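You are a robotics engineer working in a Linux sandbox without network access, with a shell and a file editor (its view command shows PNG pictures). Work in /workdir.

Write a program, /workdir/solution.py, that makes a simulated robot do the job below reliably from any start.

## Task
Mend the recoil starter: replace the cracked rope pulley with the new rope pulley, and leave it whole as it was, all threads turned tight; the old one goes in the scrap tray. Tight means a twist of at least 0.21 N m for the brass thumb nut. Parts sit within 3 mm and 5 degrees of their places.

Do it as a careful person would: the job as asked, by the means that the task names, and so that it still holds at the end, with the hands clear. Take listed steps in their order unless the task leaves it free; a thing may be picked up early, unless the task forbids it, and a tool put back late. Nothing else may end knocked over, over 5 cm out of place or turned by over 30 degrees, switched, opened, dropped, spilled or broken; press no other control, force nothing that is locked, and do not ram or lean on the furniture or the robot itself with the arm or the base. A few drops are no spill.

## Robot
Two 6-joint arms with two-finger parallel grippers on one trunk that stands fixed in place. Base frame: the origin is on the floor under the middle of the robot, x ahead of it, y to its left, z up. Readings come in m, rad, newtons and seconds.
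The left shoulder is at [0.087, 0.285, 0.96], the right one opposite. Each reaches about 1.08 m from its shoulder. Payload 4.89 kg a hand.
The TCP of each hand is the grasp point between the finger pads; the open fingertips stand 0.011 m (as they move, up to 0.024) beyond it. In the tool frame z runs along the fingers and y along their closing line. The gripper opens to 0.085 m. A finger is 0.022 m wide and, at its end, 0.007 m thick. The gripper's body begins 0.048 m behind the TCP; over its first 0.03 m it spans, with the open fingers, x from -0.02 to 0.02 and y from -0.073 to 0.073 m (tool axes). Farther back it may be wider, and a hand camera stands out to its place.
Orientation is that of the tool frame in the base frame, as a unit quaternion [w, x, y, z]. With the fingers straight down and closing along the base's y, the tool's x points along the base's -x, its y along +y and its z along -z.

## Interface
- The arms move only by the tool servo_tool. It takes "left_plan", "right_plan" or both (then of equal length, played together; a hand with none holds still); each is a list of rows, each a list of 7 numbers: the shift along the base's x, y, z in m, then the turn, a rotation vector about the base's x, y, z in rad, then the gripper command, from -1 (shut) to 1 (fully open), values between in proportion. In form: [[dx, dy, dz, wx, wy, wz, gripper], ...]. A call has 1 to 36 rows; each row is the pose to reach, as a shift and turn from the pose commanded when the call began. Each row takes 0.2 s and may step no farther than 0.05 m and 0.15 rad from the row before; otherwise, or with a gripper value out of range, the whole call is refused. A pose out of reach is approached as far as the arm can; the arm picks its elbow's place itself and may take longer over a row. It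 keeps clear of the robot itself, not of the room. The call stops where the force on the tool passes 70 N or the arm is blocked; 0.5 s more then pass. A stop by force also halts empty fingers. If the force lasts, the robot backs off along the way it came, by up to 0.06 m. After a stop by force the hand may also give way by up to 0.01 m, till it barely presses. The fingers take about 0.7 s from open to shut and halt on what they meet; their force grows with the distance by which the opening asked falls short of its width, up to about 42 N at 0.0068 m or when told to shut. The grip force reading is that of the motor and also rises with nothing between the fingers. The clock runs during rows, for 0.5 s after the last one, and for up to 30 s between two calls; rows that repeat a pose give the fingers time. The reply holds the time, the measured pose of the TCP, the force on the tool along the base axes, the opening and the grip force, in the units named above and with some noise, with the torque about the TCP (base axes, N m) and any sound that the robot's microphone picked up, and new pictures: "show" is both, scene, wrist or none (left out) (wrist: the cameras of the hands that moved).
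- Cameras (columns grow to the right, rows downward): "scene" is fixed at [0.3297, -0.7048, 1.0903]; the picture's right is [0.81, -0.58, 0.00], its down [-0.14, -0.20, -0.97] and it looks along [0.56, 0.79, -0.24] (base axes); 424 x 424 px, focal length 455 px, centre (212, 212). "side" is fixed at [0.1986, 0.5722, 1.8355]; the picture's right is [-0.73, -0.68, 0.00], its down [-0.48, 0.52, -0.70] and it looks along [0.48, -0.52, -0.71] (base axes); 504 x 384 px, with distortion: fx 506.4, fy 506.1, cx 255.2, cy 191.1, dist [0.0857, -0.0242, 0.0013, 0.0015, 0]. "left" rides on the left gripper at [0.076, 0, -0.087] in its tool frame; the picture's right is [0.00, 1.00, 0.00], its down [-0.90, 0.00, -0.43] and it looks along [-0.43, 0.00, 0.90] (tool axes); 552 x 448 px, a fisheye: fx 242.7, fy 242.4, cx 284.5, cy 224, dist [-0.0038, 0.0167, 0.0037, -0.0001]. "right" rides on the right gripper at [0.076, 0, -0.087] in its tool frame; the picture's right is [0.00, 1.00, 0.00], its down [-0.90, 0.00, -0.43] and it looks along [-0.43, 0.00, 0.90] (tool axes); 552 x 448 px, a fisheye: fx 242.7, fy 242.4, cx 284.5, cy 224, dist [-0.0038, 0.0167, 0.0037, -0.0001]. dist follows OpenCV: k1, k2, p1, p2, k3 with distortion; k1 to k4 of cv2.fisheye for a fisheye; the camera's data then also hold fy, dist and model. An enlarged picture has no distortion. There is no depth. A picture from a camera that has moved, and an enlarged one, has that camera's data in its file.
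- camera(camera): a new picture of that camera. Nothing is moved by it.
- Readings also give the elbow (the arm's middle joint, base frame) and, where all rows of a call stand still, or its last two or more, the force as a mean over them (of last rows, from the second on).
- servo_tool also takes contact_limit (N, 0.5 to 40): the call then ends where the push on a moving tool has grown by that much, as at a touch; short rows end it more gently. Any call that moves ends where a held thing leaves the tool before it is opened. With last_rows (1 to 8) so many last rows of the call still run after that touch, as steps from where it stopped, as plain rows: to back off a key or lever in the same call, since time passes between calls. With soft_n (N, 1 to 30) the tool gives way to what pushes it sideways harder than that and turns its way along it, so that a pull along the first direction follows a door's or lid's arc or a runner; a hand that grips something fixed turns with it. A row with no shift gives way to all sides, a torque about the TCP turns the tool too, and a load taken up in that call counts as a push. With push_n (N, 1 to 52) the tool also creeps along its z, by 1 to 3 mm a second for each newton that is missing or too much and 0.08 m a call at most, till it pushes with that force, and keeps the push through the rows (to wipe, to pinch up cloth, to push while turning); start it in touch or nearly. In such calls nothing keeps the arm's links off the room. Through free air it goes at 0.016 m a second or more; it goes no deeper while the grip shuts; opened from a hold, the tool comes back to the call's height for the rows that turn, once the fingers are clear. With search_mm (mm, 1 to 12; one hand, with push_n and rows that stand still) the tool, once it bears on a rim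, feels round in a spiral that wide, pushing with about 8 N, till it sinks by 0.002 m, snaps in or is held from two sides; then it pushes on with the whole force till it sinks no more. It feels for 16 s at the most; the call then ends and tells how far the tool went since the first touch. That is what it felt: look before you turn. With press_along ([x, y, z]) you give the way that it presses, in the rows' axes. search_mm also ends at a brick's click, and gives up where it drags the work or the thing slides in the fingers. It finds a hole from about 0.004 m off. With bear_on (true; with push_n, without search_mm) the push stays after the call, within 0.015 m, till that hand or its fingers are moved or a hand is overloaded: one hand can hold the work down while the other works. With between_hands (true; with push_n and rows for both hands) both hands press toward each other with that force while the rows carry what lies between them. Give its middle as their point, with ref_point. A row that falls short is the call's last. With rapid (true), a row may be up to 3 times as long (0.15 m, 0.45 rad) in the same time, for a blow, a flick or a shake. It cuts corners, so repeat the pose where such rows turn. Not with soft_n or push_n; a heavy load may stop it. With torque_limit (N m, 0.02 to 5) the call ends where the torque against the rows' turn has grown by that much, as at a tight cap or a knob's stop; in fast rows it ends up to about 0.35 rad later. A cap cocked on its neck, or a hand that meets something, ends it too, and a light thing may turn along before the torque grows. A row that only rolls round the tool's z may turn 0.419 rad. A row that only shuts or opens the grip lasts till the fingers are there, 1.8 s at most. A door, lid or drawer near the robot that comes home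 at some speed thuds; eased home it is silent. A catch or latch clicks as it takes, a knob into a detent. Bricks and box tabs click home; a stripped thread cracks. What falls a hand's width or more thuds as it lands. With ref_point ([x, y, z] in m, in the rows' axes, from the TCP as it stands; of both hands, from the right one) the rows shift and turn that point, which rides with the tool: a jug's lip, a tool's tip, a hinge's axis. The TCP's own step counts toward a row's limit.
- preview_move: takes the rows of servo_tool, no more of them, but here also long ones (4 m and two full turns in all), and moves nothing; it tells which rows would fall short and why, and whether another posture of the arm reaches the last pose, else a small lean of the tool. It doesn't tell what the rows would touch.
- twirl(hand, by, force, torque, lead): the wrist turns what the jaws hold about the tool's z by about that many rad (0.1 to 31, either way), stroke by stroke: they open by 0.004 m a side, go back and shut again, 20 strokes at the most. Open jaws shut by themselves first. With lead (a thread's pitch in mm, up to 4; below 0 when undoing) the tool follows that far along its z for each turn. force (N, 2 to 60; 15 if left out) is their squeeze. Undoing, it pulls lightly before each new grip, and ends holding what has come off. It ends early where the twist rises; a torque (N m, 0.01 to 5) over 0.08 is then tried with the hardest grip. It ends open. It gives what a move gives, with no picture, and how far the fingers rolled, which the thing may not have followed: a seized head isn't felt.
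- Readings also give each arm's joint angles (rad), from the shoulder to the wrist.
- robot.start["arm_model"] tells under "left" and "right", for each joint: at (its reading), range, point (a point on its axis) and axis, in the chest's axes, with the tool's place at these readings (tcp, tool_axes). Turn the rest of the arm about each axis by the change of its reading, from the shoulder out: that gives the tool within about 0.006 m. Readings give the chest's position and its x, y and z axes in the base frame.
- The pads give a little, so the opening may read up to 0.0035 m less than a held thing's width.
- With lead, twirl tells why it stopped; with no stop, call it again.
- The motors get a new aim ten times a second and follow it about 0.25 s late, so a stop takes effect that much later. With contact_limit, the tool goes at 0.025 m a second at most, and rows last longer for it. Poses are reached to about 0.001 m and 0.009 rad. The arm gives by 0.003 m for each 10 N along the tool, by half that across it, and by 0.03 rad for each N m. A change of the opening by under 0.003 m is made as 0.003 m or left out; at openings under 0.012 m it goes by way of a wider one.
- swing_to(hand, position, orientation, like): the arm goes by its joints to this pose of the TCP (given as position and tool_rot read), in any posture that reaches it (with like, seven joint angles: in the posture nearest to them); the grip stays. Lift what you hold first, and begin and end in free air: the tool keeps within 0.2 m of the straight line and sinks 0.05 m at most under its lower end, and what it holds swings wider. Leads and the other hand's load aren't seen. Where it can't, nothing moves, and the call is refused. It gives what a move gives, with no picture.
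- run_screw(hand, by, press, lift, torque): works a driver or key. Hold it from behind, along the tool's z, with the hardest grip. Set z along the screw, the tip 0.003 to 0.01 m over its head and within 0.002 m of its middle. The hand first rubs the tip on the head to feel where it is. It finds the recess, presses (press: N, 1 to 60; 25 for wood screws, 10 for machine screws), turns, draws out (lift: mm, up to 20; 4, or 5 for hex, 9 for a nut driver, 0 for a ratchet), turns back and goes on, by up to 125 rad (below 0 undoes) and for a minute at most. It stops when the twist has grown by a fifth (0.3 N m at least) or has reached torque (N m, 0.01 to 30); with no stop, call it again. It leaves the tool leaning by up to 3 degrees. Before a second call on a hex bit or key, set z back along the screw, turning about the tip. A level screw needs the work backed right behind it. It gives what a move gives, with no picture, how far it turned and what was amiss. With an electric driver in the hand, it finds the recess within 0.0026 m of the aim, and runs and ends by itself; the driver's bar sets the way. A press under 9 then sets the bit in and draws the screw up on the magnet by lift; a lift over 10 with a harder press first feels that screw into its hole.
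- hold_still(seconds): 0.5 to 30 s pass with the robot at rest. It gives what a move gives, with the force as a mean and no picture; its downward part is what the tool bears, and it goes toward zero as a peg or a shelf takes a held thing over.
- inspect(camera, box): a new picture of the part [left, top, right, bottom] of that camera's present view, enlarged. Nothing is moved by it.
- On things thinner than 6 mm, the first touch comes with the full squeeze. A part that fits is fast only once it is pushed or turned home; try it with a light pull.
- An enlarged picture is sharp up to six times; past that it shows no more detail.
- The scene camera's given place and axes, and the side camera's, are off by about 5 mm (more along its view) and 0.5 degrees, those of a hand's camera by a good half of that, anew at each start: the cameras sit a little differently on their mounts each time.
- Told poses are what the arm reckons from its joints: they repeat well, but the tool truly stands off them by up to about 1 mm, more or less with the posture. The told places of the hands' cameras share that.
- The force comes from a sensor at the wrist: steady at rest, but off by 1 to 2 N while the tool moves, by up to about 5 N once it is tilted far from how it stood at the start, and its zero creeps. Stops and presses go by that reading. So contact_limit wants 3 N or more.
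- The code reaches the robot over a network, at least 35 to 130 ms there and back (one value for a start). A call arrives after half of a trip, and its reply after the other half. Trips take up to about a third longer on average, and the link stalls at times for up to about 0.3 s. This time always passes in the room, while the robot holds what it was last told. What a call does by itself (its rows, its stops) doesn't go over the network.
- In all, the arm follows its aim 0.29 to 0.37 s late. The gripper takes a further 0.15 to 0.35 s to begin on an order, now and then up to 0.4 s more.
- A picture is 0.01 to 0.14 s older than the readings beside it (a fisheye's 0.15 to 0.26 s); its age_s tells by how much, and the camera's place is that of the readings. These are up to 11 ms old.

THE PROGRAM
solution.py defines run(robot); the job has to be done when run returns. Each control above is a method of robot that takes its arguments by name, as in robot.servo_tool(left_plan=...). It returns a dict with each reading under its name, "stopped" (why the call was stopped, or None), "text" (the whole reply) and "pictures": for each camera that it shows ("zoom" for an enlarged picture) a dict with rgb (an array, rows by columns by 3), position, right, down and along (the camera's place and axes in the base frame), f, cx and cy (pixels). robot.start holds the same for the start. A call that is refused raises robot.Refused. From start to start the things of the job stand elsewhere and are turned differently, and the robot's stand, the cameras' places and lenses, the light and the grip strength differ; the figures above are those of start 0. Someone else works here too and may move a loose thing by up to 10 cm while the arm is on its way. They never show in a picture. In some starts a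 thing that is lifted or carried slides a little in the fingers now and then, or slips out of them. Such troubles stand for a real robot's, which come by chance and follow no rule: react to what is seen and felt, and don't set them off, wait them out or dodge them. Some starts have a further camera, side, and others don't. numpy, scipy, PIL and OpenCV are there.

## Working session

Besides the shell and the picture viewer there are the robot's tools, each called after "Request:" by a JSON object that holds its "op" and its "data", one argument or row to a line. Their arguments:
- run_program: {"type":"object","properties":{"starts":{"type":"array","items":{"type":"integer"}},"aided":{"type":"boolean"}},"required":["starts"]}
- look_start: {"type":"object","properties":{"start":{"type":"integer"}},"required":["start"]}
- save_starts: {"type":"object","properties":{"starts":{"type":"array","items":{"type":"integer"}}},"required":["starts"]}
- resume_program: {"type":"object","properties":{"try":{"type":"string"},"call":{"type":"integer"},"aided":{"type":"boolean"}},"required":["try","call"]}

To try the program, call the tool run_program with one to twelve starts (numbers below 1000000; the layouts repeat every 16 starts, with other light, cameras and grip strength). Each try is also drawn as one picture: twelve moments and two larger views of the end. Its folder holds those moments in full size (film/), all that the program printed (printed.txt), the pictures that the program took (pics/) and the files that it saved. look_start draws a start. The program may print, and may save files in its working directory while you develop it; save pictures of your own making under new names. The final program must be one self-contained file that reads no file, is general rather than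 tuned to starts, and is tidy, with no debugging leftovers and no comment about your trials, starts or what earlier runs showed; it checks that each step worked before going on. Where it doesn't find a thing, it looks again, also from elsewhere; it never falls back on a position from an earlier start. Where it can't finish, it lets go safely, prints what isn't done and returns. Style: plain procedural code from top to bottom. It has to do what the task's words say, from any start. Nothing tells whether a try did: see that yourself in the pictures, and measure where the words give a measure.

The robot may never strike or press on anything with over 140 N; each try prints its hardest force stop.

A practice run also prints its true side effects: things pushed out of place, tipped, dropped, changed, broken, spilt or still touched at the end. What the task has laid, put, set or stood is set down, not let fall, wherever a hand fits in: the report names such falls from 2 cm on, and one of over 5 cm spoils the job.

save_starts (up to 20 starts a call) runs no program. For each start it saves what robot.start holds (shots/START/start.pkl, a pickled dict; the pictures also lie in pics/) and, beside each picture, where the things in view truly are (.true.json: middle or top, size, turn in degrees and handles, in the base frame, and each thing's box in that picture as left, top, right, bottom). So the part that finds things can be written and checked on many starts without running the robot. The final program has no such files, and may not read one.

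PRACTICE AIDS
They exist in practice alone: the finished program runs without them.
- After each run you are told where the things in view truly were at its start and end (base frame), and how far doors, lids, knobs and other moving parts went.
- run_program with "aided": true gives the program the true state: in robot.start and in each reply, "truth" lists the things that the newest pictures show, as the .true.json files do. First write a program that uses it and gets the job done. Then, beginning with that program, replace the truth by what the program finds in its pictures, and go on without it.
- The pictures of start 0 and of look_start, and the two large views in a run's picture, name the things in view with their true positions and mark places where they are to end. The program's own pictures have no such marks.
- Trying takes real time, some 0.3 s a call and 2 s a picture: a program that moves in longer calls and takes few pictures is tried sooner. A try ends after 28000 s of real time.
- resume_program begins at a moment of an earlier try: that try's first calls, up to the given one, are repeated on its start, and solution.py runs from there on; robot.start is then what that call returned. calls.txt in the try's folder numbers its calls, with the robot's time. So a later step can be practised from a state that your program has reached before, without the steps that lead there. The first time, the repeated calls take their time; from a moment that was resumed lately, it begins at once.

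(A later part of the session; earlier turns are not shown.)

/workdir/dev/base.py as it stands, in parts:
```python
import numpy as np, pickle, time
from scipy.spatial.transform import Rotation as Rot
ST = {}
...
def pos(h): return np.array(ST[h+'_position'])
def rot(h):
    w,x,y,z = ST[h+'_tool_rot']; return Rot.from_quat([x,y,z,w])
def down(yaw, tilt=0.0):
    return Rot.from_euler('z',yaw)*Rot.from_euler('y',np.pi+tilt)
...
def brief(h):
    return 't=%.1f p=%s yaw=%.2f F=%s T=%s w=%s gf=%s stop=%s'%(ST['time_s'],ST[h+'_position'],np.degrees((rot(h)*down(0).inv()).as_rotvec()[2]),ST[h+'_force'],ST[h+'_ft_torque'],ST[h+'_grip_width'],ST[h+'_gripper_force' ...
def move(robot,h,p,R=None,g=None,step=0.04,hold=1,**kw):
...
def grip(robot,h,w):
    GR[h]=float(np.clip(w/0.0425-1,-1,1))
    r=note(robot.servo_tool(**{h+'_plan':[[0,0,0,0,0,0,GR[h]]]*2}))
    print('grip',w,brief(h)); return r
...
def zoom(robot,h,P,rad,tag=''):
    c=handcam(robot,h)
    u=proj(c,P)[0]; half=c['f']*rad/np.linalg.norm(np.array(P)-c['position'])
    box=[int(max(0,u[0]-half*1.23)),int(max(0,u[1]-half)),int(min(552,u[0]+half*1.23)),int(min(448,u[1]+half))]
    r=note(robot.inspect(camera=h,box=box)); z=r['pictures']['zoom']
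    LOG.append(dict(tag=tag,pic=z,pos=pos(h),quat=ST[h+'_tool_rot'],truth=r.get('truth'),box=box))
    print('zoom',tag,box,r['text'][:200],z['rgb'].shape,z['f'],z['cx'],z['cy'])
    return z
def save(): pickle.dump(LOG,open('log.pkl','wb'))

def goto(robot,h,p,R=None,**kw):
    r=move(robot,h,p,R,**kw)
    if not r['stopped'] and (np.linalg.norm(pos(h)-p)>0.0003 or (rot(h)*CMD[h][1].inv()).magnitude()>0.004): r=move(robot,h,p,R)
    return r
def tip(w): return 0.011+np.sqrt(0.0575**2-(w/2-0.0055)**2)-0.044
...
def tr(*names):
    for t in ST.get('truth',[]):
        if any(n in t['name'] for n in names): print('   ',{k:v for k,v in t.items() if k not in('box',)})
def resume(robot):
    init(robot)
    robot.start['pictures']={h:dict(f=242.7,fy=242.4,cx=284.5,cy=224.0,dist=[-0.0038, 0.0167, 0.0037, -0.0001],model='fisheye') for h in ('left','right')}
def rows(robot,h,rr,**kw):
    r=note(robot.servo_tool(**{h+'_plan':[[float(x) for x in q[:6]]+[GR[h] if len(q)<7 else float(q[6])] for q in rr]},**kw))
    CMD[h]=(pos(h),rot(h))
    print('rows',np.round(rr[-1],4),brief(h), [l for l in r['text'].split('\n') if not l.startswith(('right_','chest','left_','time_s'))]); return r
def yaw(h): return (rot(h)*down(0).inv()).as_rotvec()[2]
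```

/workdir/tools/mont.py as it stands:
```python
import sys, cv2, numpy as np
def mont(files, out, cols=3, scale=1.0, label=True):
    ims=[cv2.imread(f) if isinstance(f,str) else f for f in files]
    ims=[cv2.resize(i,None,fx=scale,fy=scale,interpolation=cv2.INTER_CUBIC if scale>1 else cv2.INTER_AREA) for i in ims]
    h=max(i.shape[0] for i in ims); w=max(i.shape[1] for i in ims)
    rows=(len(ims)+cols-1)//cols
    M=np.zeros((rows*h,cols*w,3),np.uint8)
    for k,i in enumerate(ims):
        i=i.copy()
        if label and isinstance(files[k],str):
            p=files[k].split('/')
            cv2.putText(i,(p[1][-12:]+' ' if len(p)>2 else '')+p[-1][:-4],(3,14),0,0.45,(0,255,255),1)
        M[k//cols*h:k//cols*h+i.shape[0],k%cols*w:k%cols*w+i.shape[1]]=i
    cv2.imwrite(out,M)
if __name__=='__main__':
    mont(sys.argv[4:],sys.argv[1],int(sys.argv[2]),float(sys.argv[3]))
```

```bash
cd /workdir; R=$(ls -d runs/* | tail -1); cut -c1-200 $R/printed.txt; python3 tools/mont.py tmp/a.png 4 0.8 $R/pics/*zoom.png
```

```text
move [0.8553 0.1397 0.9   ] t=232.3 p=[0.8549, 0.14, 0.9001] yaw=0.11 F=[-0.3, 0.4, -0.3] T=[-0.06, -0.03, 0.01] w=0.0275 gf=23.4 stop=None
zoom nutup [212, 173, 356, 290] 3.63 times; it has an f, cx and cy of its own (552, 552, 3) 880.1 277.9 245.8
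    {'name': 'brass thumb nut', 'centre': [0.855, 0.141, 0.881], 'size': [0.028, 0.028, 0.015], 'yaw': -80.0, 'tilt': 1, 'foot_top_z': [0.873, 0.889]}
move [0.8 0.3 0.9] t=234.3 p=[0.8, 0.2999, 0.9005] yaw=0.23 F=[0.7, 0.1, -0.4] T=[-0.02, 0.1, 0.0] w=0.0275 gf=22.9 stop=None
move [0.8   0.3   0.775] t=236.1 p=[0.8007, 0.3, 0.7748] yaw=0.23 F=[0.1, 0.3, 0.0] T=[-0.05, 0.03, 0.02] w=0.0275 gf=23.5 stop=None
move [0.8   0.3   0.755] t=237.7 p=[0.8, 0.3004, 0.7664] yaw=-0.34 F=[0.5, 0.5, 1.0] T=[-0.08, 0.02, 0.02] w=0.0275 gf=23.9 stop=stopped in row 5 (left hand): the force on the tool changed by as much 
    {'name': 'brass thumb nut', 'centre': [0.8, 0.301, 0.748], 'size': [0.028, 0.028, 0.015], 'yaw': -80.0, 'tilt': 0, 'foot_top_z': [0.74, 0.755]}
    {'name': 'thumb nut', 'centre': [0.815, 0.177, 0.378], 'size': [0.022, 0.022, 0.015], 'yaw': 180.0, 'tilt': 0, 'foot_top_z': [0.371, 0.386]}
    {'name': 'thumb nut', 'centre': [0.815, 0.124, 0.378], 'size': [0.022, 0.022, 0.015], 'yaw': 180.0, 'tilt': 0, 'foot_top_z': [0.371, 0.386]}
zoom nutpark [190, 193, 376, 345] 2.57 times; it has an f, cx and cy of its own (552, 552, 3) 623.8 280.7 137.8
    {'name': 'brass thumb nut', 'centre': [0.8, 0.301, 0.748], 'size': [0.028, 0.028, 0.015], 'yaw': -80.0, 'tilt': 0, 'foot_top_z': [0.74, 0.755]}
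    {'name': 'thumb nut', 'centre': [0.815, 0.177, 0.378], 'size': [0.022, 0.022, 0.015], 'yaw': 180.0, 'tilt': 0, 'foot_top_z': [0.371, 0.386]}
    {'name': 'thumb nut', 'centre': [0.815, 0.124, 0.378], 'size': [0.022, 0.022, 0.015], 'yaw': 180.0, 'tilt': 0, 'foot_top_z': [0.371, 0.386]}
grip 0.045 t=239.3 p=[0.7999, 0.3003, 0.7664] yaw=-0.34 F=[0.0, 0.6, 1.0] T=[-0.11, -0.01, 0.02] w=0.0448 gf=0.1 stop=None
move [0.8  0.3  0.83] t=241.1 p=[0.8, 0.2997, 0.8302] yaw=-0.34 F=[0.5, 0.3, 0.8] T=[-0.05, 0.08, 0.0] w=0.0448 gf=0.0 stop=None
zoom nutpark [220, 166, 350, 272] 4.06 times; it has an f, cx and cy of its own (552, 552, 3) 985.6 273.8 297.9
    {'name': 'brass thumb nut', 'centre': [0.8, 0.301, 0.747], 'size': [0.028, 0.028, 0.015], 'yaw': -80.0, 'tilt': 0, 'foot_top_z': [0.74, 0.755]}
move [0.8  0.3  0.88] t=242.5 p=[0.7999, 0.2997, 0.8802] yaw=-0.34 F=[-0.5, 0.6, 0.1] T=[-0.08, -0.06, 0.0] w=0.0448 gf=0.0 stop=None
move [0.8553 0.1397 0.88  ] t=244.8 p=[0.8552, 0.1392, 0.8799] yaw=-0.34 F=[0.0, 1.0, 0.3] T=[-0.15, 0.01, 0.01] w=0.0448 gf=0.0 stop=None
zoom plate [223, 178, 346, 278] 4.32 times; it has an f, cx and cy of its own (552, 552, 3) 1047.9 275.8 257.3
    {'name': 'friction plate', 'centre': [0.855, 0.14, 0.816], 'size': [0.054, 0.054, 0.014], 'yaw': -90.0, 'tilt': 0, 'foot_top_z': [0.809, 0.823]}
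move [0.8553 0.1397 0.8376] t=246.2 p=[0.8552, 0.1406, 0.8375] yaw=-0.34 F=[0.2, -0.3, 0.5] T=[0.04, 0.05, 0.03] w=0.0448 gf=0.0 stop=None
move [0.8553 0.1397 0.8376] t=247.4 p=[0.8562, 0.1399, 0.8373] yaw=-0.34 F=[0.1, 0.5, 0.4] T=[-0.07, 0.03, 0.03] w=0.0448 gf=0.0 stop=None
grip 0.018 t=249.8 p=[0.8557, 0.1394, 0.8373] yaw=-0.34 F=[0.5, 0.2, 0.6] T=[-0.03, 0.08, 0.01] w=0.024 gf=32.6 stop=None
zoom plate [206, 198, 364, 326] 3.16 times; it has an f, cx and cy of its own (552, 552, 3) 766.8 274.0 140.3
    {'name': 'friction plate', 'centre': [0.855, 0.14, 0.816], 'size': [0.054, 0.054, 0.014], 'yaw': -90.0, 'tilt': 0, 'foot_top_z': [0.809, 0.823]}
rows [0.    0.    0.002 0.    0.    0.   ] t=251.1 p=[0.8554, 0.1394, 0.8393] yaw=-0.34 F=[0.2, -0.2, 0.4] T=[0.02, 0.03, 0.01] w=0.024 gf=32.4 stop=None ["left joints allow a turn about the tool's z 
rows [0.    0.    0.002 0.    0.    0.   ] t=252.2 p=[0.8553, 0.1397, 0.8413] yaw=-0.34 F=[0.2, 0.8, -0.5] T=[-0.12, 0.03, 0.01] w=0.024 gf=32.6 stop=None ["left joints allow a turn about the tool's z
rows [0.    0.    0.002 0.    0.    0.   ] t=253.4 p=[0.8555, 0.1396, 0.8432] yaw=-0.34 F=[0.0, -0.1, -0.4] T=[0.02, 0.02, 0.0] w=0.024 gf=32.3 stop=None ["left joints allow a turn about the tool's z 
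move [0.8553 0.1397 0.89  ] t=255.7 p=[0.8555, 0.1393, 0.8902] yaw=-0.34 F=[0.2, 0.5, -1.3] T=[-0.08, 0.04, -0.01] w=0.024 gf=32.6 stop=None
zoom plateup [204, 164, 367, 296] 3.16 times; it has an f, cx and cy of its own (552, 552, 3) 766.2 272.2 254.5
    {'name': 'pawl', 'centre': [0.865, 0.126, 0.802], 'size': [0.033, 0.012, 0.011], 'yaw': 28.0, 'tilt': 0, 'foot_top_z': [0.797, 0.808]}
    {'name': 'pawl', 'centre': [0.846, 0.154, 0.802], 'size': [0.033, 0.012, 0.011], 'yaw': -152.0, 'tilt': 0, 'foot_top_z': [0.797, 0.808]}
    {'name': 'friction plate', 'centre': [0.855, 0.14, 0.869], 'size': [0.054, 0.054, 0.014], 'yaw': -90.0, 'tilt': 0, 'foot_top_z': [0.862, 0.876]}
move [0.87 0.31 0.89] t=257.8 p=[0.8699, 0.3106, 0.8902] yaw=-0.23 F=[0.1, 0.3, -0.1] T=[-0.06, 0.01, 0.0] w=0.024 gf=32.6 stop=None
move [0.87 0.31 0.78] t=259.3 p=[0.8698, 0.3101, 0.78] yaw=-0.34 F=[0.1, 0.2, -0.7] T=[-0.03, 0.03, 0.02] w=0.024 gf=32.5 stop=None
move [0.87  0.31  0.755] t=261.2 p=[0.8701, 0.3102, 0.7685] yaw=-0.34 F=[0.3, -0.2, 1.0] T=[0.02, 0.06, 0.03] w=0.024 gf=32.3 stop=stopped in row 7 (left hand): the force on the tool changed by as muc
    {'name': 'friction plate', 'centre': [0.869, 0.311, 0.747], 'size': [0.054, 0.054, 0.014], 'yaw': -90.0, 'tilt': 0, 'foot_top_z': [0.74, 0.754]}
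grip 0.045 t=262.8 p=[0.8701, 0.3101, 0.7685] yaw=-0.34 F=[0.2, -0.4, 0.4] T=[0.06, 0.05, 0.02] w=0.0451 gf=0.1 stop=None
move [0.87 0.31 0.83] t=264.5 p=[0.8697, 0.3097, 0.8302] yaw=-0.34 F=[0.3, 0.2, 0.7] T=[-0.03, 0.03, 0.0] w=0.0451 gf=0.0 stop=None
zoom platepark [220, 166, 350, 272] 4.06 times; it has an f, cx and cy of its own (552, 552, 3) 985.6 273.8 297.9
    {'name': 'friction plate', 'centre': [0.869, 0.311, 0.747], 'size': [0.054, 0.054, 0.014], 'yaw': -90.0, 'tilt': 0, 'foot_top_z': [0.74, 0.754]}
move [0.87 0.31 0.88] t=265.9 p=[0.8699, 0.3096, 0.8794] yaw=-0.34 F=[-0.3, 1.5, -0.1] T=[-0.23, -0.04, 0.0] w=0.0451 gf=0.0 stop=None
grip 0.085 t=267.7 p=[0.8702, 0.3101, 0.8795] yaw=-0.34 F=[-0.2, 1.1, -0.1] T=[-0.16, -0.03, 0.0] w=0.0851 gf=0.1 stop=None
move [0.8553 0.1397 0.87  ] t=270.0 p=[0.8552, 0.1392, 0.8704] yaw=-0.23 F=[0.9, 0.3, -0.3] T=[-0.04, 0.13, 0.0] w=0.0851 gf=0.0 stop=None
zoom pawls [224, 177, 345, 276] 4.40 times; it has an f, cx and cy of its own (552, 552, 3) 1066.9 275.8 263.9
    {'name': 'pawl', 'centre': [0.865, 0.126, 0.802], 'size': [0.033, 0.012, 0.011], 'yaw': 28.0, 'tilt': 0, 'foot_top_z': [0.797, 0.808]}
    {'name': 'pawl', 'centre': [0.846, 0.154, 0.802], 'size': [0.033, 0.012, 0.011], 'yaw': -152.0, 'tilt': 0, 'foot_top_z': [0.797, 0.808]}
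move [0.8553 0.1397 0.87  ] t=273.8 p=[0.8554, 0.1396, 0.8702] yaw=90.40 F=[0.1, 0.1, 0.5] T=[-0.01, 0.03, -0.01] w=0.0851 gf=0.0 stop=None
zoom pawls [223, 178, 345, 276] 4.36 times; it has an f, cx and cy of its own (552, 552, 3) 1057.3 278.3 261.8
    {'name': 'pawl', 'centre': [0.865, 0.126, 0.802], 'size': [0.033, 0.012, 0.011], 'yaw': 28.0, 'tilt': 0, 'foot_top_z': [0.797, 0.808]}
    {'name': 'pawl', 'centre': [0.846, 0.154, 0.802], 'size': [0.033, 0.012, 0.011], 'yaw': -152.0, 'tilt': 0, 'foot_top_z': [0.797, 0.808]}
move [0.8553 0.1397 0.87  ] t=276.6 p=[0.8554, 0.1415, 0.8698] yaw=165.18 F=[-0.4, 0.5, 0.5] T=[-0.07, -0.05, 0.01] w=0.0851 gf=0.1 stop=None
zoom pawls [225, 176, 347, 276] 4.36 times; it has an f, cx and cy of its own (552, 552, 3) 1058.4 268.7 266.5
    {'name': 'pawl', 'centre': [0.865, 0.126, 0.802], 'size': [0.033, 0.012, 0.011], 'yaw': 28.0, 'tilt': 0, 'foot_top_z': [0.797, 0.808]}
    {'name': 'pawl', 'centre': [0.846, 0.154, 0.802], 'size': [0.033, 0.012, 0.011], 'yaw': -152.0, 'tilt': 0, 'foot_top_z': [0.797, 0.808]}
move [0.9313 0.1397 0.86  ] t=282.4 p=[0.9304, 0.1398, 0.8592] yaw=0.00 F=[-0.5, -0.1, 1.2] T=[0.0, -0.06, 0.02] w=0.0851 gf=0.0 stop=None
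zoom pawlstop [211, 58, 357, 176] 3.06 times; it has an f, cx and cy of its own (552, 552, 3) 743.7 277.8 664.6
```

View /workdir/tmp/a.png

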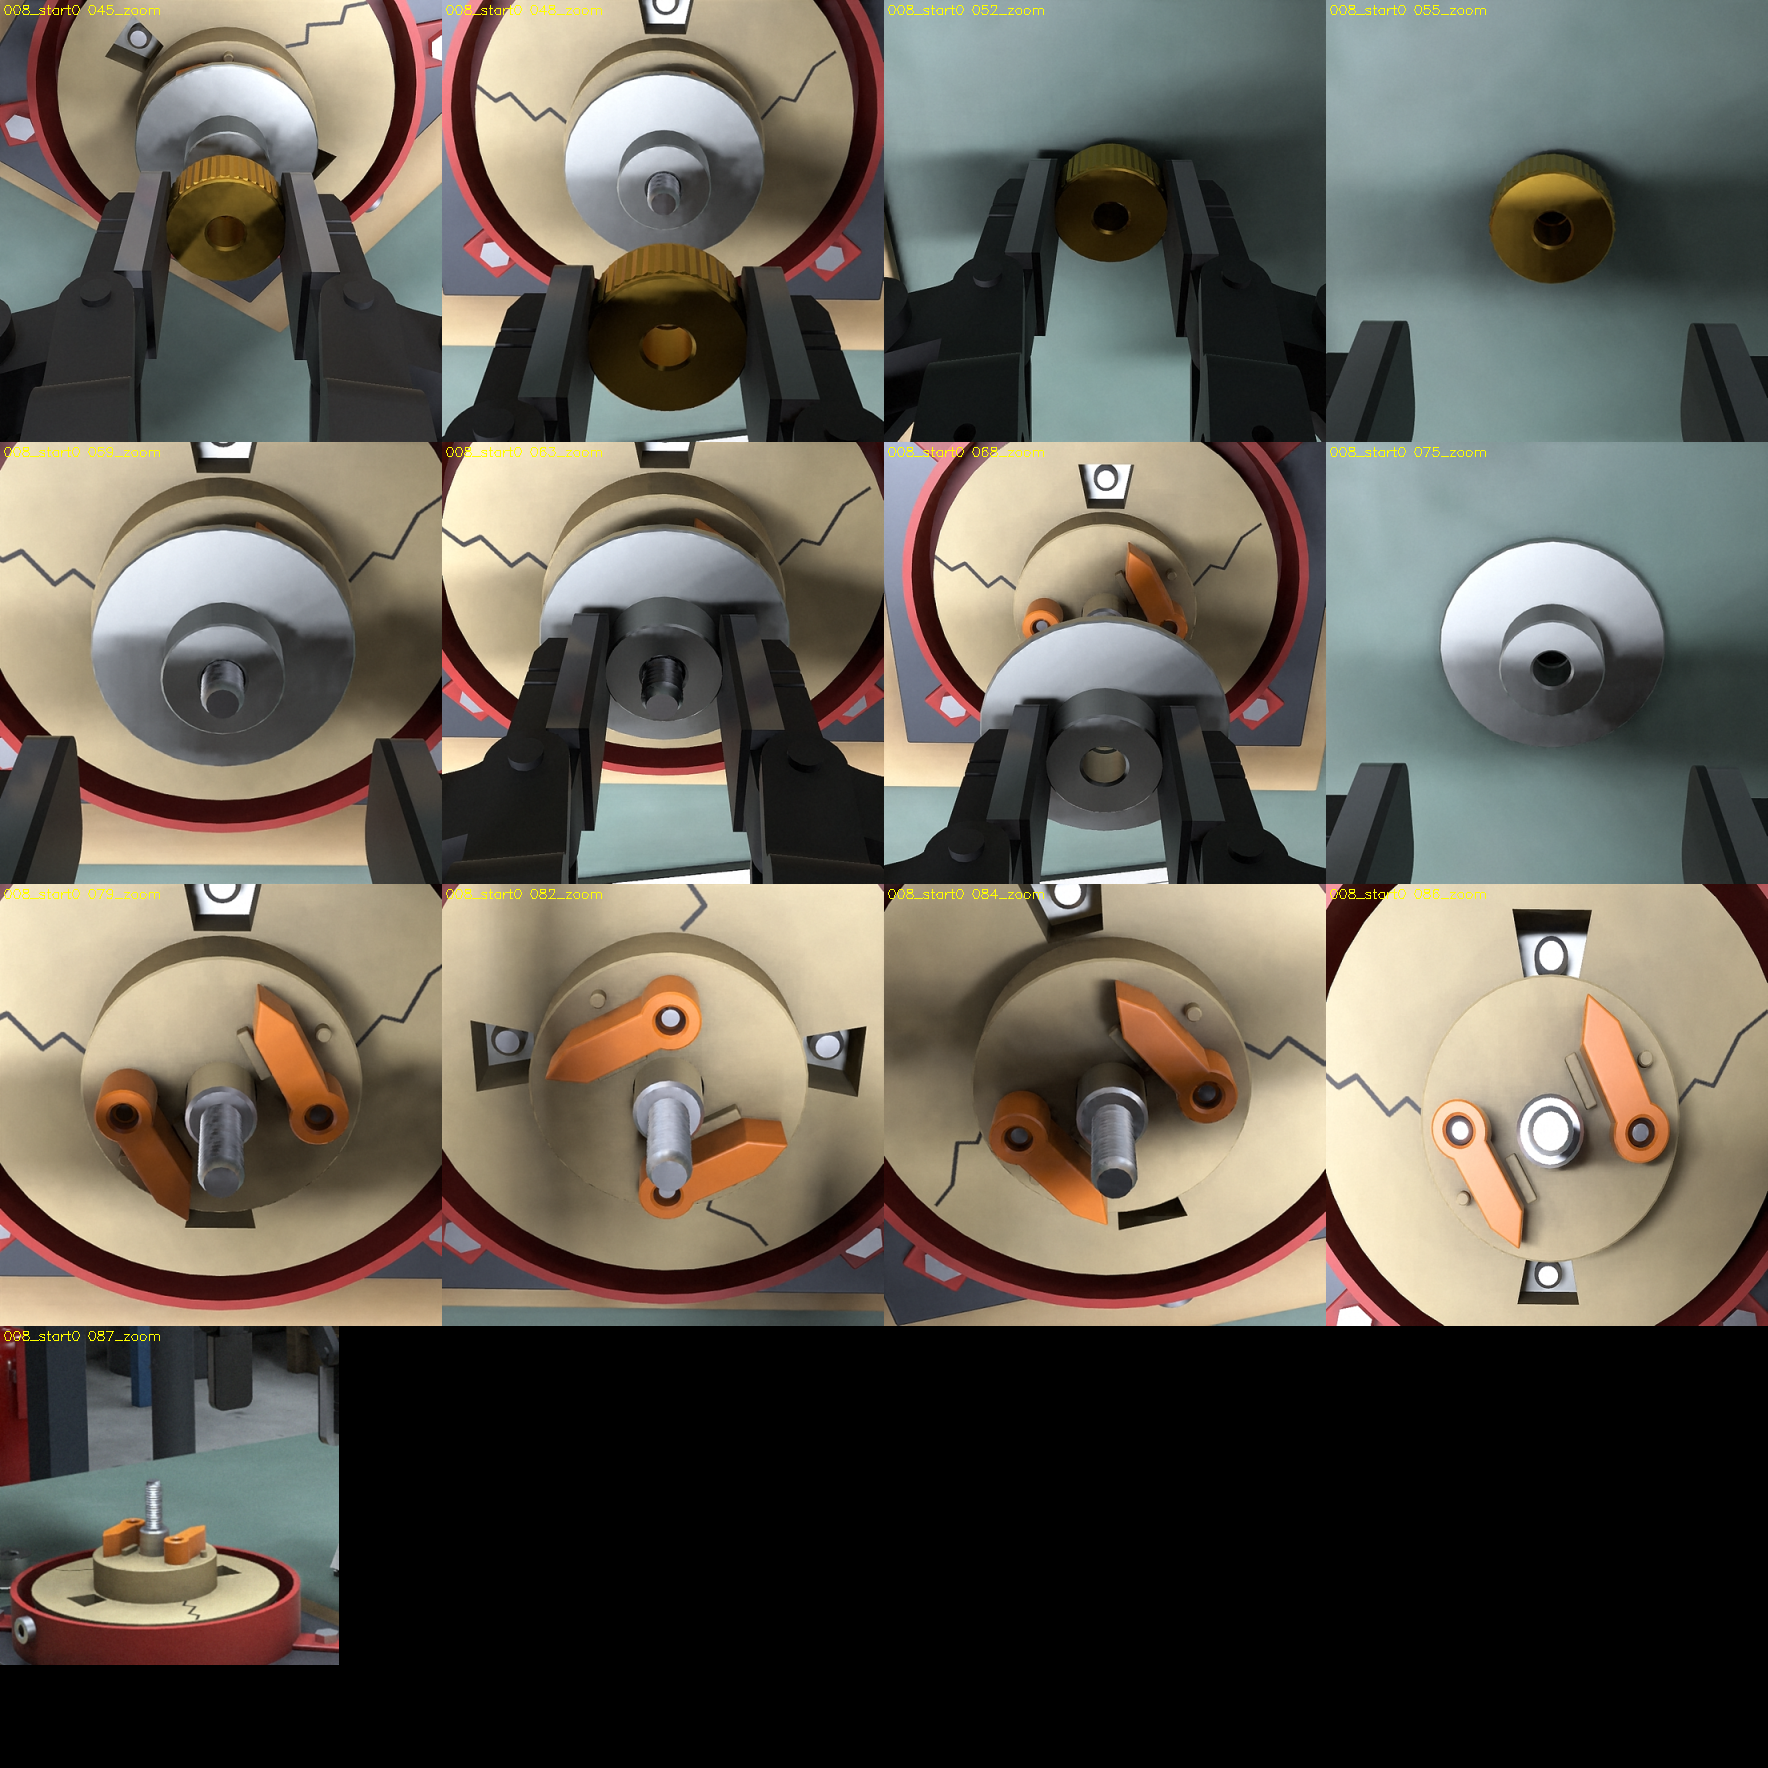

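```bash
cd /workdir; cat > tools/geo.py <<'EOF'
import numpy as np, cv2, pickle, json
def proj(c,P):
    d=np.asarray(P)-c['position']
    q=np.stack([d@np.array(c['right']),d@np.array(c['down']),d@np.array(c['along'])],-1)
    if c.get('model')=='fisheye':
        r=np.hypot(q[...,0],q[...,1]); th=np.arctan2(r,q[...,2]); k=c['dist']
        td=th*(1+k[0]*th**2+k[1]*th**4+k[2]*th**6+k[3]*th**8)
        s=td/np.maximum(r,1e-9)
        return np.stack([c['cx']+c['f']*q[...,0]*s,c['cy']+c['fy']*q[...,1]*s],-1)
    x=q[...,0]/q[...,2]; y=q[...,1]/q[...,2]
    if c.get('model')=='radial':
        k1,k2,p1,p2,k3=c['dist']; r2=np.minimum(x*x+y*y,1.0); g=1+k1*r2+k2*r2*r2
        x,y=x*g+2*p1*x*y+p2*(r2+2*x*x), y*g+p1*(r2+2*y*y)+2*p2*x*y
    return np.stack([c['cx']+c['f']*x,c['cy']+c.get('fy',c['f'])*y],-1)
def ortho(c,ctr,z,half,res,yaw=0,grid=None):
    n=int(2*half/res); a=(np.arange(n)-n/2+0.5)*res
    X,Y=np.meshgrid(a,-a); cs,sn=np.cos(yaw),np.sin(yaw)
    P=np.stack([ctr[0]+cs*X-sn*Y,ctr[1]+sn*X+cs*Y,np.full_like(X,z)],-1)
    u=proj(c,P).astype(np.float32)-0.5
    im=cv2.remap(np.ascontiguousarray(c['rgb'][...,::-1]),u[...,0],u[...,1],cv2.INTER_CUBIC)
    if grid:
        o=im.copy()
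        for k in range(-int(half/grid),int(half/grid)+1):
            p=int(round(n/2-0.5+k*grid/res)); col=(0,255,255) if k==0 else (255,255,0)
            cv2.line(o,(p,0),(p,n),col,1); cv2.line(o,(0,p),(n,p),col,1)
        im=cv2.addWeighted(im,0.7,o,0.3,0)
    return im
def load(f):
    c=json.load(open(f[:-4]+'.json')); c['rgb']=cv2.imread(f)[...,::-1]
    for k in ('position','right','down','along'): c[k]=np.array(c[k])
    return c
EOF
python3 - <<'EOF'
import sys; sys.path.insert(0,'tools')
from geo import *
c=load('runs/008_start0/pics/086_zoom.png')
a=ortho(c,[0.8553,0.1397],0.808,0.04,0.0001,grid=0.005)
c=load('runs/003_start0/pics/029_zoom.png')
c=load('runs/003_start0/pics/026_zoom.png')
b=ortho(c,[0.928,-0.298],0.777,0.04,0.0001,yaw=np.radians(23),grid=0.005)
cv2.imwrite('tmp/a.png',np.hstack([a,b]))
EOF
```

```text
(no output)
```

View /workdir/tmp/a.png

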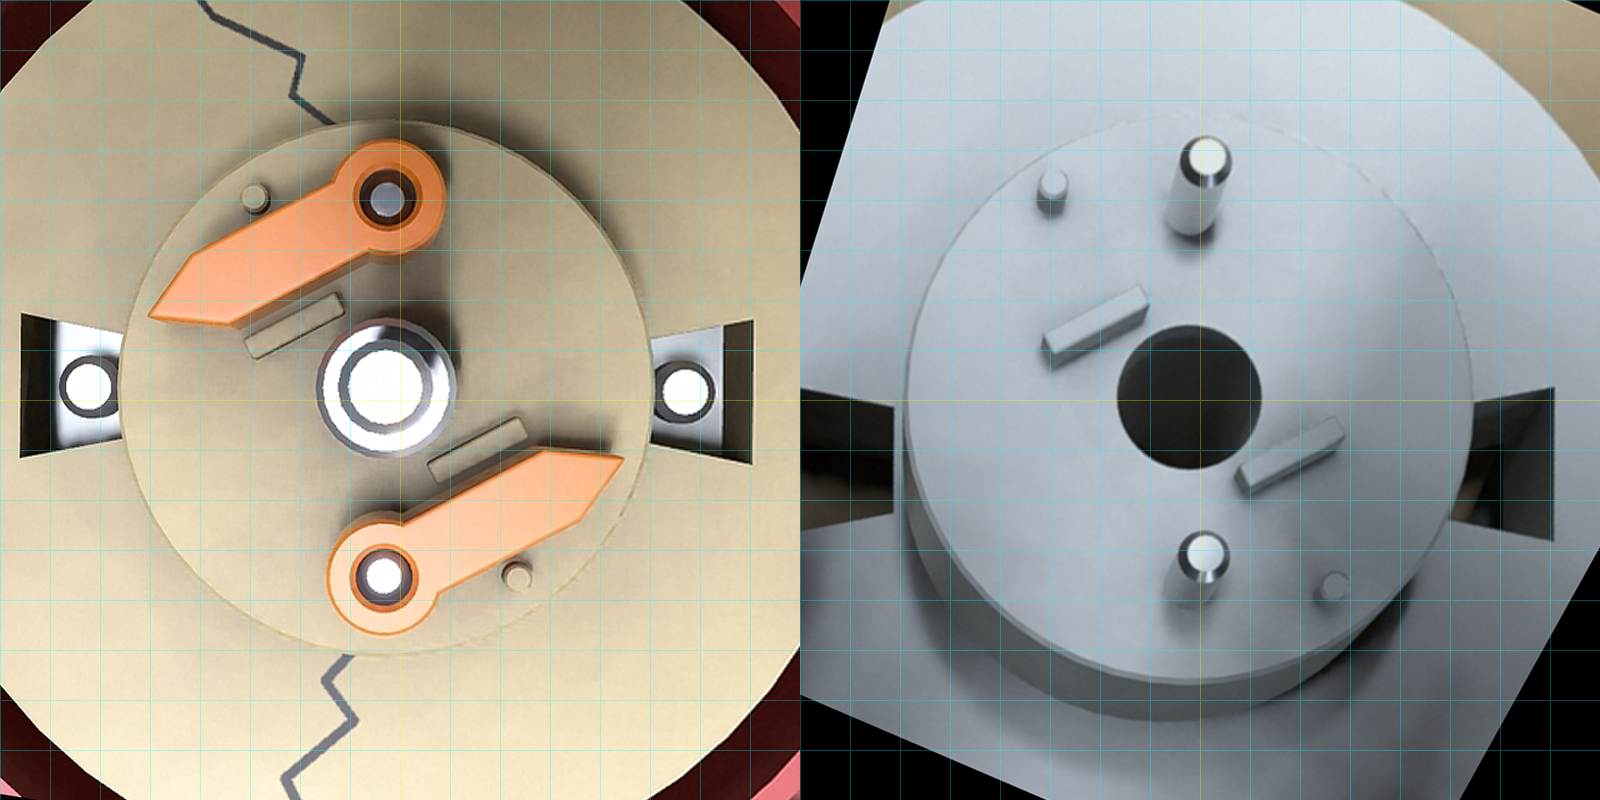

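```bash
cd /workdir; python3 - <<'EOF'
s=open('dev/base.py').read()
s=s.replace("""    print('zoom',tag,box,r['text'][:200],z['rgb'].shape,z['f'],z['cx'],z['cy'])\n""","")
s=s.replace("""print('   ',{k:v for k,v in t.items() if k not in('box',)})""","""print('   ',t['name'],t.get('centre'),t.get('yaw'),t.get('tilt'),t.get('foot_top_z'))""")
s=s.replace("""if any(n in t['name'] for n in names):""","""if any(n in t['name'] for n in names) and t.get('centre',[0,0,1])[2]>0.5:""")
s=s.replace("""not l.startswith(('right_','chest','left_','time_s'))""","""not l.startswith(('right','chest','left_','time_s','left joints'))""")
s=s.replace("ST['stopped'])","str(ST['stopped'])[:40])")
s=s.replace("import numpy as np, pickle, time","import numpy as np, pickle, time\nnp.set_printoptions(suppress=True)")
open('dev/base.py','w').write(s)
EOF
cat > dev/e3.py <<'EOF'
def run(robot):
    resume(robot)
    h='left'; c=np.array([0.8553,0.1397,0.83])
    grip(robot,h,0.044)
    for sgn,yw,pk in ((1,-62,[0.80,0.36]),(-1,118,[0.86,0.38])):
        a=np.radians(28); m=c[:2]+sgn*(np.array([0,0.019])-0.0104*np.array([np.cos(a),np.sin(a)]))
        move(robot,h,[*m,0.87],down(np.radians(yw/4)))
        move(robot,h,[*m,0.87],down(np.radians(yw)))
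        goto(robot,h,[*m,0.7995+tip(0.032)])
        zoom(robot,h,[*m,0.803],0.03)
        grip(robot,h,0.029)
        zoom(robot,h,[*m,0.803],0.03); tr('pawl')
        for k in range(2): rows(robot,h,[[0,0,0.003,0,0,0]]*2)
        move(robot,h,[*m,0.845],step=0.01,hold=2)
        zoom(robot,h,[*m,0.815],0.03); tr('pawl')
        move(robot,h,[*m,0.865]); move(robot,h,[*pk,0.865],down(np.radians(yw/4))); move(robot,h,[*pk,0.775])
        move(robot,h,[*pk,0.76],contact_limit=3,step=0.003)
        grip(robot,h,0.044)
        move(robot,h,[*pk,0.82],hold=2)
        zoom(robot,h,[*pk,0.745],0.03); tr('pawl')
        move(robot,h,[*pk,0.87])
    grip(robot,h,0.075)
    move(robot,h,[c[0],c[1],0.87],down(0),hold=2)
    zoom(robot,h,[c[0],c[1],0.797],0.035)
    goto(robot,h,[c[0],c[1],0.786+tip(0.057)])
    grip(robot,h,0.05)
    zoom(robot,h,[c[0],c[1],0.797],0.05); tr('pulley')
    for k in range(3): rows(robot,h,[[0,0,0.003,0,0,0]]*3)
    move(robot,h,[c[0],c[1],0.885],step=0.01,hold=3)
    zoom(robot,h,[c[0],c[1],0.86],0.06); tr('pulley')
    robot.inspect(camera='scene',box=[135,160,235,260])
    for hh in ('left','right'):
        p=pos(hh); sg=1 if hh=='left' else -1
        for tilt in (0,15,30):
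            u=np.array([np.cos(0.45),-sg*np.sin(0.45)])
            R=down(-sg*0.45,-np.radians(tilt)); w=(R*rot(hh).inv()).as_rotvec()
            rr=[[*(np.array([*(np.array([0.06,sg*0.42])+u*d),0.80])-p),*w,0] for d in np.arange(0.88,1.08,0.01)]
            r=robot.preview_move(**{hh+'_plan':[[float(x) for x in q] for q in rr]}); print(hh,tilt,r['text'][:420])
    save()
EOF
cat dev/base.py dev/e3.py > solution.py; tail -1 runs/008_start0/calls.txt
```

```text
74 282.6 s inspect
```

Request:
{"op": "resume_program", "data": {
  "try": "runs/008_start0",
  "call": 74,
  "aided": true
}}

```text
start 0: the program ran to its end; ended at 350 s after 57 calls; force stops 0; side effects: rs worn is still touched; picture: runs/009_start0/film.png
truly, at the start (base frame, m): new rope pulley middle [0.928, -0.298, 0.766], turned -67.0 degrees; pawl middle [0.864, 0.126, 0.802], turned 28.0 degrees; pawl middle [0.846, 0.154, 0.802], turned -152.0 degrees; friction plate middle [0.855, 0.14, 0.816], turned -90.0 degrees; brass thumb nut middle [0.855, 0.14, 0.83], turned -90.0 degrees; cracked rope pulley middle [0.855, 0.14, 0.786], turned -90.0 degrees; scrap top [0.806, -0.07, 0.75], turned 59.0 degrees; scrap tray middle [0.806, -0.07, 0.759], turned 59.0 degrees; starter housing middle [0.855, 0.14, 0.789], turned -90.0 degrees
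truly, at the end (base frame, m): new rope pulley middle [0.928, -0.298, 0.766], turned -67.0 degrees; pawl middle [0.86, 0.381, 0.745], turned -61.0 degrees; pawl middle [0.801, 0.361, 0.745], turned -106.0 degrees; friction plate middle [0.869, 0.311, 0.747], turned -90.0 degrees; brass thumb nut middle [0.8, 0.301, 0.747], turned -80.0 degrees; cracked rope pulley middle [0.855, 0.141, 0.866], turned -91.0 degrees; scrap top [0.806, -0.07, 0.75], turned 59.0 degrees; starter housing middle [0.855, 0.14, 0.789], turned -90.0 degrees; starter board middle [0.855, -0.06, 0.743], turned -90.0 degrees; scrap tray middle [0.806, -0.07, 0.759], turned 59.0 degrees; recoil starter leaflet middle [1.138, 0.017, 0.873], turned -80.0 degrees
96] yaw=-0.11 F=[0.0, 0.4, 0.0] T=[-0.07, 0.01, 0.02] w=0.0755 gf=0.0 stop=None
move [0.8553 0.1397 0.8057] t=339.6 p=[0.8555, 0.1396, 0.8058] yaw=-0.11 F=[0.0, 0.7, 0.5] T=[-0.11, 0.01, 0.02] w=0.0755 gf=0.0 stop=None
grip 0.05 t=342.0 p=[0.8556, 0.1393, 0.8061] yaw=-0.11 F=[-0.2, -0.3, 1.3] T=[-0.13, 0.05, 0.01] w=0.0579 gf=41.1 stop=None
    new rope pulley [0.928, -0.298, 0.766] -67.0 0 [0.746, 0.786]
    cracked rope pulley [0.855, 0.14, 0.786] -91.0 0 [0.766, 0.807]
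rows [0.    0.    0.003 0.    0.    0.   ] t=343.4 p=[0.8556, 0.1393, 0.8078] yaw=-0.11 F=[-0.4, -0.2, -0.7] T=[-0.05, -0.02, 0.02] w=0.0579 gf=40.5 stop=None []
rows [0.    0.    0.003 0.    0.    0.   ] t=344.7 p=[0.8556, 0.1392, 0.8113] yaw=-0.11 F=[0.0, 0.3, -0.5] T=[-0.09, 0.01, 0.0] w=0.0579 gf=41.1 stop=None []
rows [0.    0.    0.003 0.    0.    0.   ] t=346.0 p=[0.8556, 0.1393, 0.814] yaw=-0.11 F=[-0.1, 0.4, -0.8] T=[-0.09, 0.0, 0.01] w=0.0579 gf=40.6 stop=None []
move [0.8553 0.1397 0.885 ] t=349.0 p=[0.8557, 0.1399, 0.8856] yaw=-0.11 F=[0.1, 0.7, -0.8] T=[-0.11, 0.01, -0.01] w=0.0579 gf=40.9 stop=None
    new rope pulley [0.928, -0.298, 0.766] -67.0 0 [0.746, 0.786]
    cracked rope pulley [0.855, 0.141, 0.866] -91.0 1 [0.845, 0.886]
left 0 left hand would fall short: row 6, 7, 8, 9, 10, 11, 12, 13, 14, 15, 16, 17, 18, 19, 20, 21 (row 6: joint 3 at its end (1 is at the shoulder); short by 0.005 m and 0.0 rad; no clear posture reaches the last pose from here)
left 15 left hand would fall short: row 12, 13, 14, 15, 16, 17, 18, 19, 20, 21 (row 12: joint 3 at its end (1 is at the shoulder); short by 0.004 m and 0.0 rad; no clear posture reaches the last pose from here)
left 30 left hand would fall short: row 17, 18, 19, 20, 21 (row 17: joint 3 at its end (1 is at the shoulder); short by 0.004 m and 0.0 rad; no clear posture reaches the last pose from here)
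right 0 right hand would fall short: row 6, 7, 8, 9, 10, 11, 12, 13, 14, 15, 16, 17, 18, 19, 20, 21 (row 6: joint 3 at its end (1 is at the shoulder); short by 0.007 m and 0.0 rad; no clear posture reaches the last pose from here)
right 15 right hand would fall short: row 12, 13, 14, 15, 16, 17, 18, 19, 20, 21 (row 12: joint 3 at its end (1 is at the shoulder); short by 0.005 m and 0.0 rad; no clear posture reaches the last pose from here)
right 30 right hand would fall short: row 17, 18, 19, 20, 21 (row 17: joint 3 at its end (1 is at the shoulder); short by 0.005 m and 0.0 rad; no clear posture reaches the last pose from here)
```

```bash
cd /workdir; R=$(ls -d runs/* | tail -1); cut -c1-450 $R/printed.txt | grep -v "^move.*stop=None"; python3 tools/mont.py tmp/a.png 4 0.65 $(ls $R/pics/*zoom.png | tail -12)
```

```text
grip 0.044 t=284.7 p=[0.9304, 0.1397, 0.8594] yaw=0.00 F=[-0.1, -0.2, 1.0] T=[0.03, -0.01, 0.02] w=0.0445 gf=0.1 stop=None
grip 0.029 t=292.6 p=[0.8464, 0.1539, 0.8227] yaw=-62.01 F=[0.5, 0.0, -0.2] T=[0.0, 0.08, 0.01] w=0.0326 gf=20.0 stop=None
    pawl [0.865, 0.126, 0.802] 28.0 0 [0.797, 0.808]
    pawl [0.847, 0.154, 0.802] -152.0 0 [0.797, 0.808]
rows [0.    0.    0.003 0.    0.    0.   ] t=293.8 p=[0.8463, 0.1539, 0.8257] yaw=-62.01 F=[0.4, 0.3, 0.2] T=[-0.05, 0.06, 0.01] w=0.0326 gf=20.1 stop=None []
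rows [0.    0.    0.003 0.    0.    0.   ] t=294.9 p=[0.8465, 0.154, 0.8288] yaw=-62.01 F=[0.4, -0.1, -0.4] T=[0.02, 0.07, 0.01] w=0.0326 gf=19.8 stop=None []
    pawl [0.865, 0.126, 0.802] 28.0 0 [0.797, 0.808]
    pawl [0.846, 0.154, 0.825] -152.0 0 [0.819, 0.83]
move [0.8  0.36 0.76] t=303.1 p=[0.7999, 0.3601, 0.7657] yaw=-15.63 F=[-0.1, 0.8, 1.7] T=[-0.12, -0.03, 0.01] w=0.0326 gf=20.1 stop=stopped in row 6 (left hand): the force 
grip 0.044 t=304.7 p=[0.7999, 0.3601, 0.7657] yaw=-15.63 F=[-0.2, 0.6, 0.9] T=[-0.09, -0.03, 0.02] w=0.0435 gf=0.0 stop=None
    pawl [0.865, 0.126, 0.802] 28.0 0 [0.797, 0.808]
    pawl [0.801, 0.361, 0.745] -106.0 0 [0.74, 0.751]
grip 0.029 t=317.4 p=[0.8642, 0.1251, 0.823] yaw=117.99 F=[0.3, 0.6, 0.5] T=[-0.1, 0.06, 0.01] w=0.0326 gf=20.1 stop=None
    pawl [0.864, 0.126, 0.803] 28.0 0 [0.797, 0.808]
rows [0.    0.    0.003 0.    0.    0.   ] t=318.7 p=[0.8644, 0.1253, 0.8252] yaw=117.99 F=[0.5, 1.3, 0.4] T=[-0.18, 0.09, 0.0] w=0.0326 gf=20.2 stop=None []
rows [0.    0.    0.003 0.    0.    0.   ] t=319.8 p=[0.8643, 0.1252, 0.8283] yaw=117.99 F=[0.4, 0.2, 0.3] T=[-0.03, 0.07, 0.0] w=0.0326 gf=20.3 stop=None []
    pawl [0.865, 0.127, 0.825] 28.0 0 [0.819, 0.831]
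move [0.86 0.38 0.76] t=329.3 p=[0.8603, 0.3805, 0.7659] yaw=29.66 F=[0.7, 0.2, 0.4] T=[-0.05, 0.08, 0.02] w=0.0326 gf=20.3 stop=stopped in row 6 (left hand): the force 
grip 0.044 t=330.8 p=[0.8603, 0.3804, 0.7659] yaw=29.66 F=[0.4, 0.5, -0.1] T=[-0.08, 0.07, 0.01] w=0.0435 gf=0.1 stop=None
    pawl [0.86, 0.381, 0.745] -61.0 0 [0.74, 0.751]
grip 0.075 t=335.5 p=[0.86, 0.3799, 0.8705] yaw=29.66 F=[0.6, 0.3, 0.0] T=[-0.05, 0.08, 0.01] w=0.0755 gf=0.0 stop=None
grip 0.05 t=342.0 p=[0.8556, 0.1393, 0.8061] yaw=-0.11 F=[-0.2, -0.3, 1.3] T=[-0.13, 0.05, 0.01] w=0.0579 gf=41.1 stop=None
    new rope pulley [0.928, -0.298, 0.766] -67.0 0 [0.746, 0.786]
    cracked rope pulley [0.855, 0.14, 0.786] -91.0 0 [0.766, 0.807]
rows [0.    0.    0.003 0.    0.    0.   ] t=343.4 p=[0.8556, 0.1393, 0.8078] yaw=-0.11 F=[-0.4, -0.2, -0.7] T=[-0.05, -0.02, 0.02] w=0.0579 gf=40.5 stop=None []
rows [0.    0.    0.003 0.    0.    0.   ] t=344.7 p=[0.8556, 0.1392, 0.8113] yaw=-0.11 F=[0.0, 0.3, -0.5] T=[-0.09, 0.01, 0.0] w=0.0579 gf=41.1 stop=None []
rows [0.    0.    0.003 0.    0.    0.   ] t=346.0 p=[0.8556, 0.1393, 0.814] yaw=-0.11 F=[-0.1, 0.4, -0.8] T=[-0.09, 0.0, 0.01] w=0.0579 gf=40.6 stop=None []
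    new rope pulley [0.928, -0.298, 0.766] -67.0 0 [0.746, 0.786]
    cracked rope pulley [0.855, 0.141, 0.866] -91.0 1 [0.845, 0.886]
left 0 left hand would fall short: row 6, 7, 8, 9, 10, 11, 12, 13, 14, 15, 16, 17, 18, 19, 20, 21 (row 6: joint 3 at its end (1 is at the shoulder); short by 0.005 m and 0.0 rad; no clear posture reaches the last pose from here)
left 15 left hand would fall short: row 12, 13, 14, 15, 16, 17, 18, 19, 20, 21 (row 12: joint 3 at its end (1 is at the shoulder); short by 0.004 m and 0.0 rad; no clear posture reaches the last pose from here)
left 30 left hand would fall short: row 17, 18, 19, 20, 21 (row 17: joint 3 at its end (1 is at the shoulder); short by 0.004 m and 0.0 rad; no clear posture reaches the last pose from here)
right 0 right hand would fall short: row 6, 7, 8, 9, 10, 11, 12, 13, 14, 15, 16, 17, 18, 19, 20, 21 (row 6: joint 3 at its end (1 is at the shoulder); short by 0.007 m and 0.0 rad; no clear posture reaches the last pose from here)
right 15 right hand would fall short: row 12, 13, 14, 15, 16, 17, 18, 19, 20, 21 (row 12: joint 3 at its end (1 is at the shoulder); short by 0.005 m and 0.0 rad; no clear posture reaches the last pose from here)
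right 30 right hand would fall short: row 17, 18, 19, 20, 21 (row 17: joint 3 at its end (1 is at the shoulder); short by 0.005 m and 0.0 rad; no clear posture reaches the last pose from here)
```

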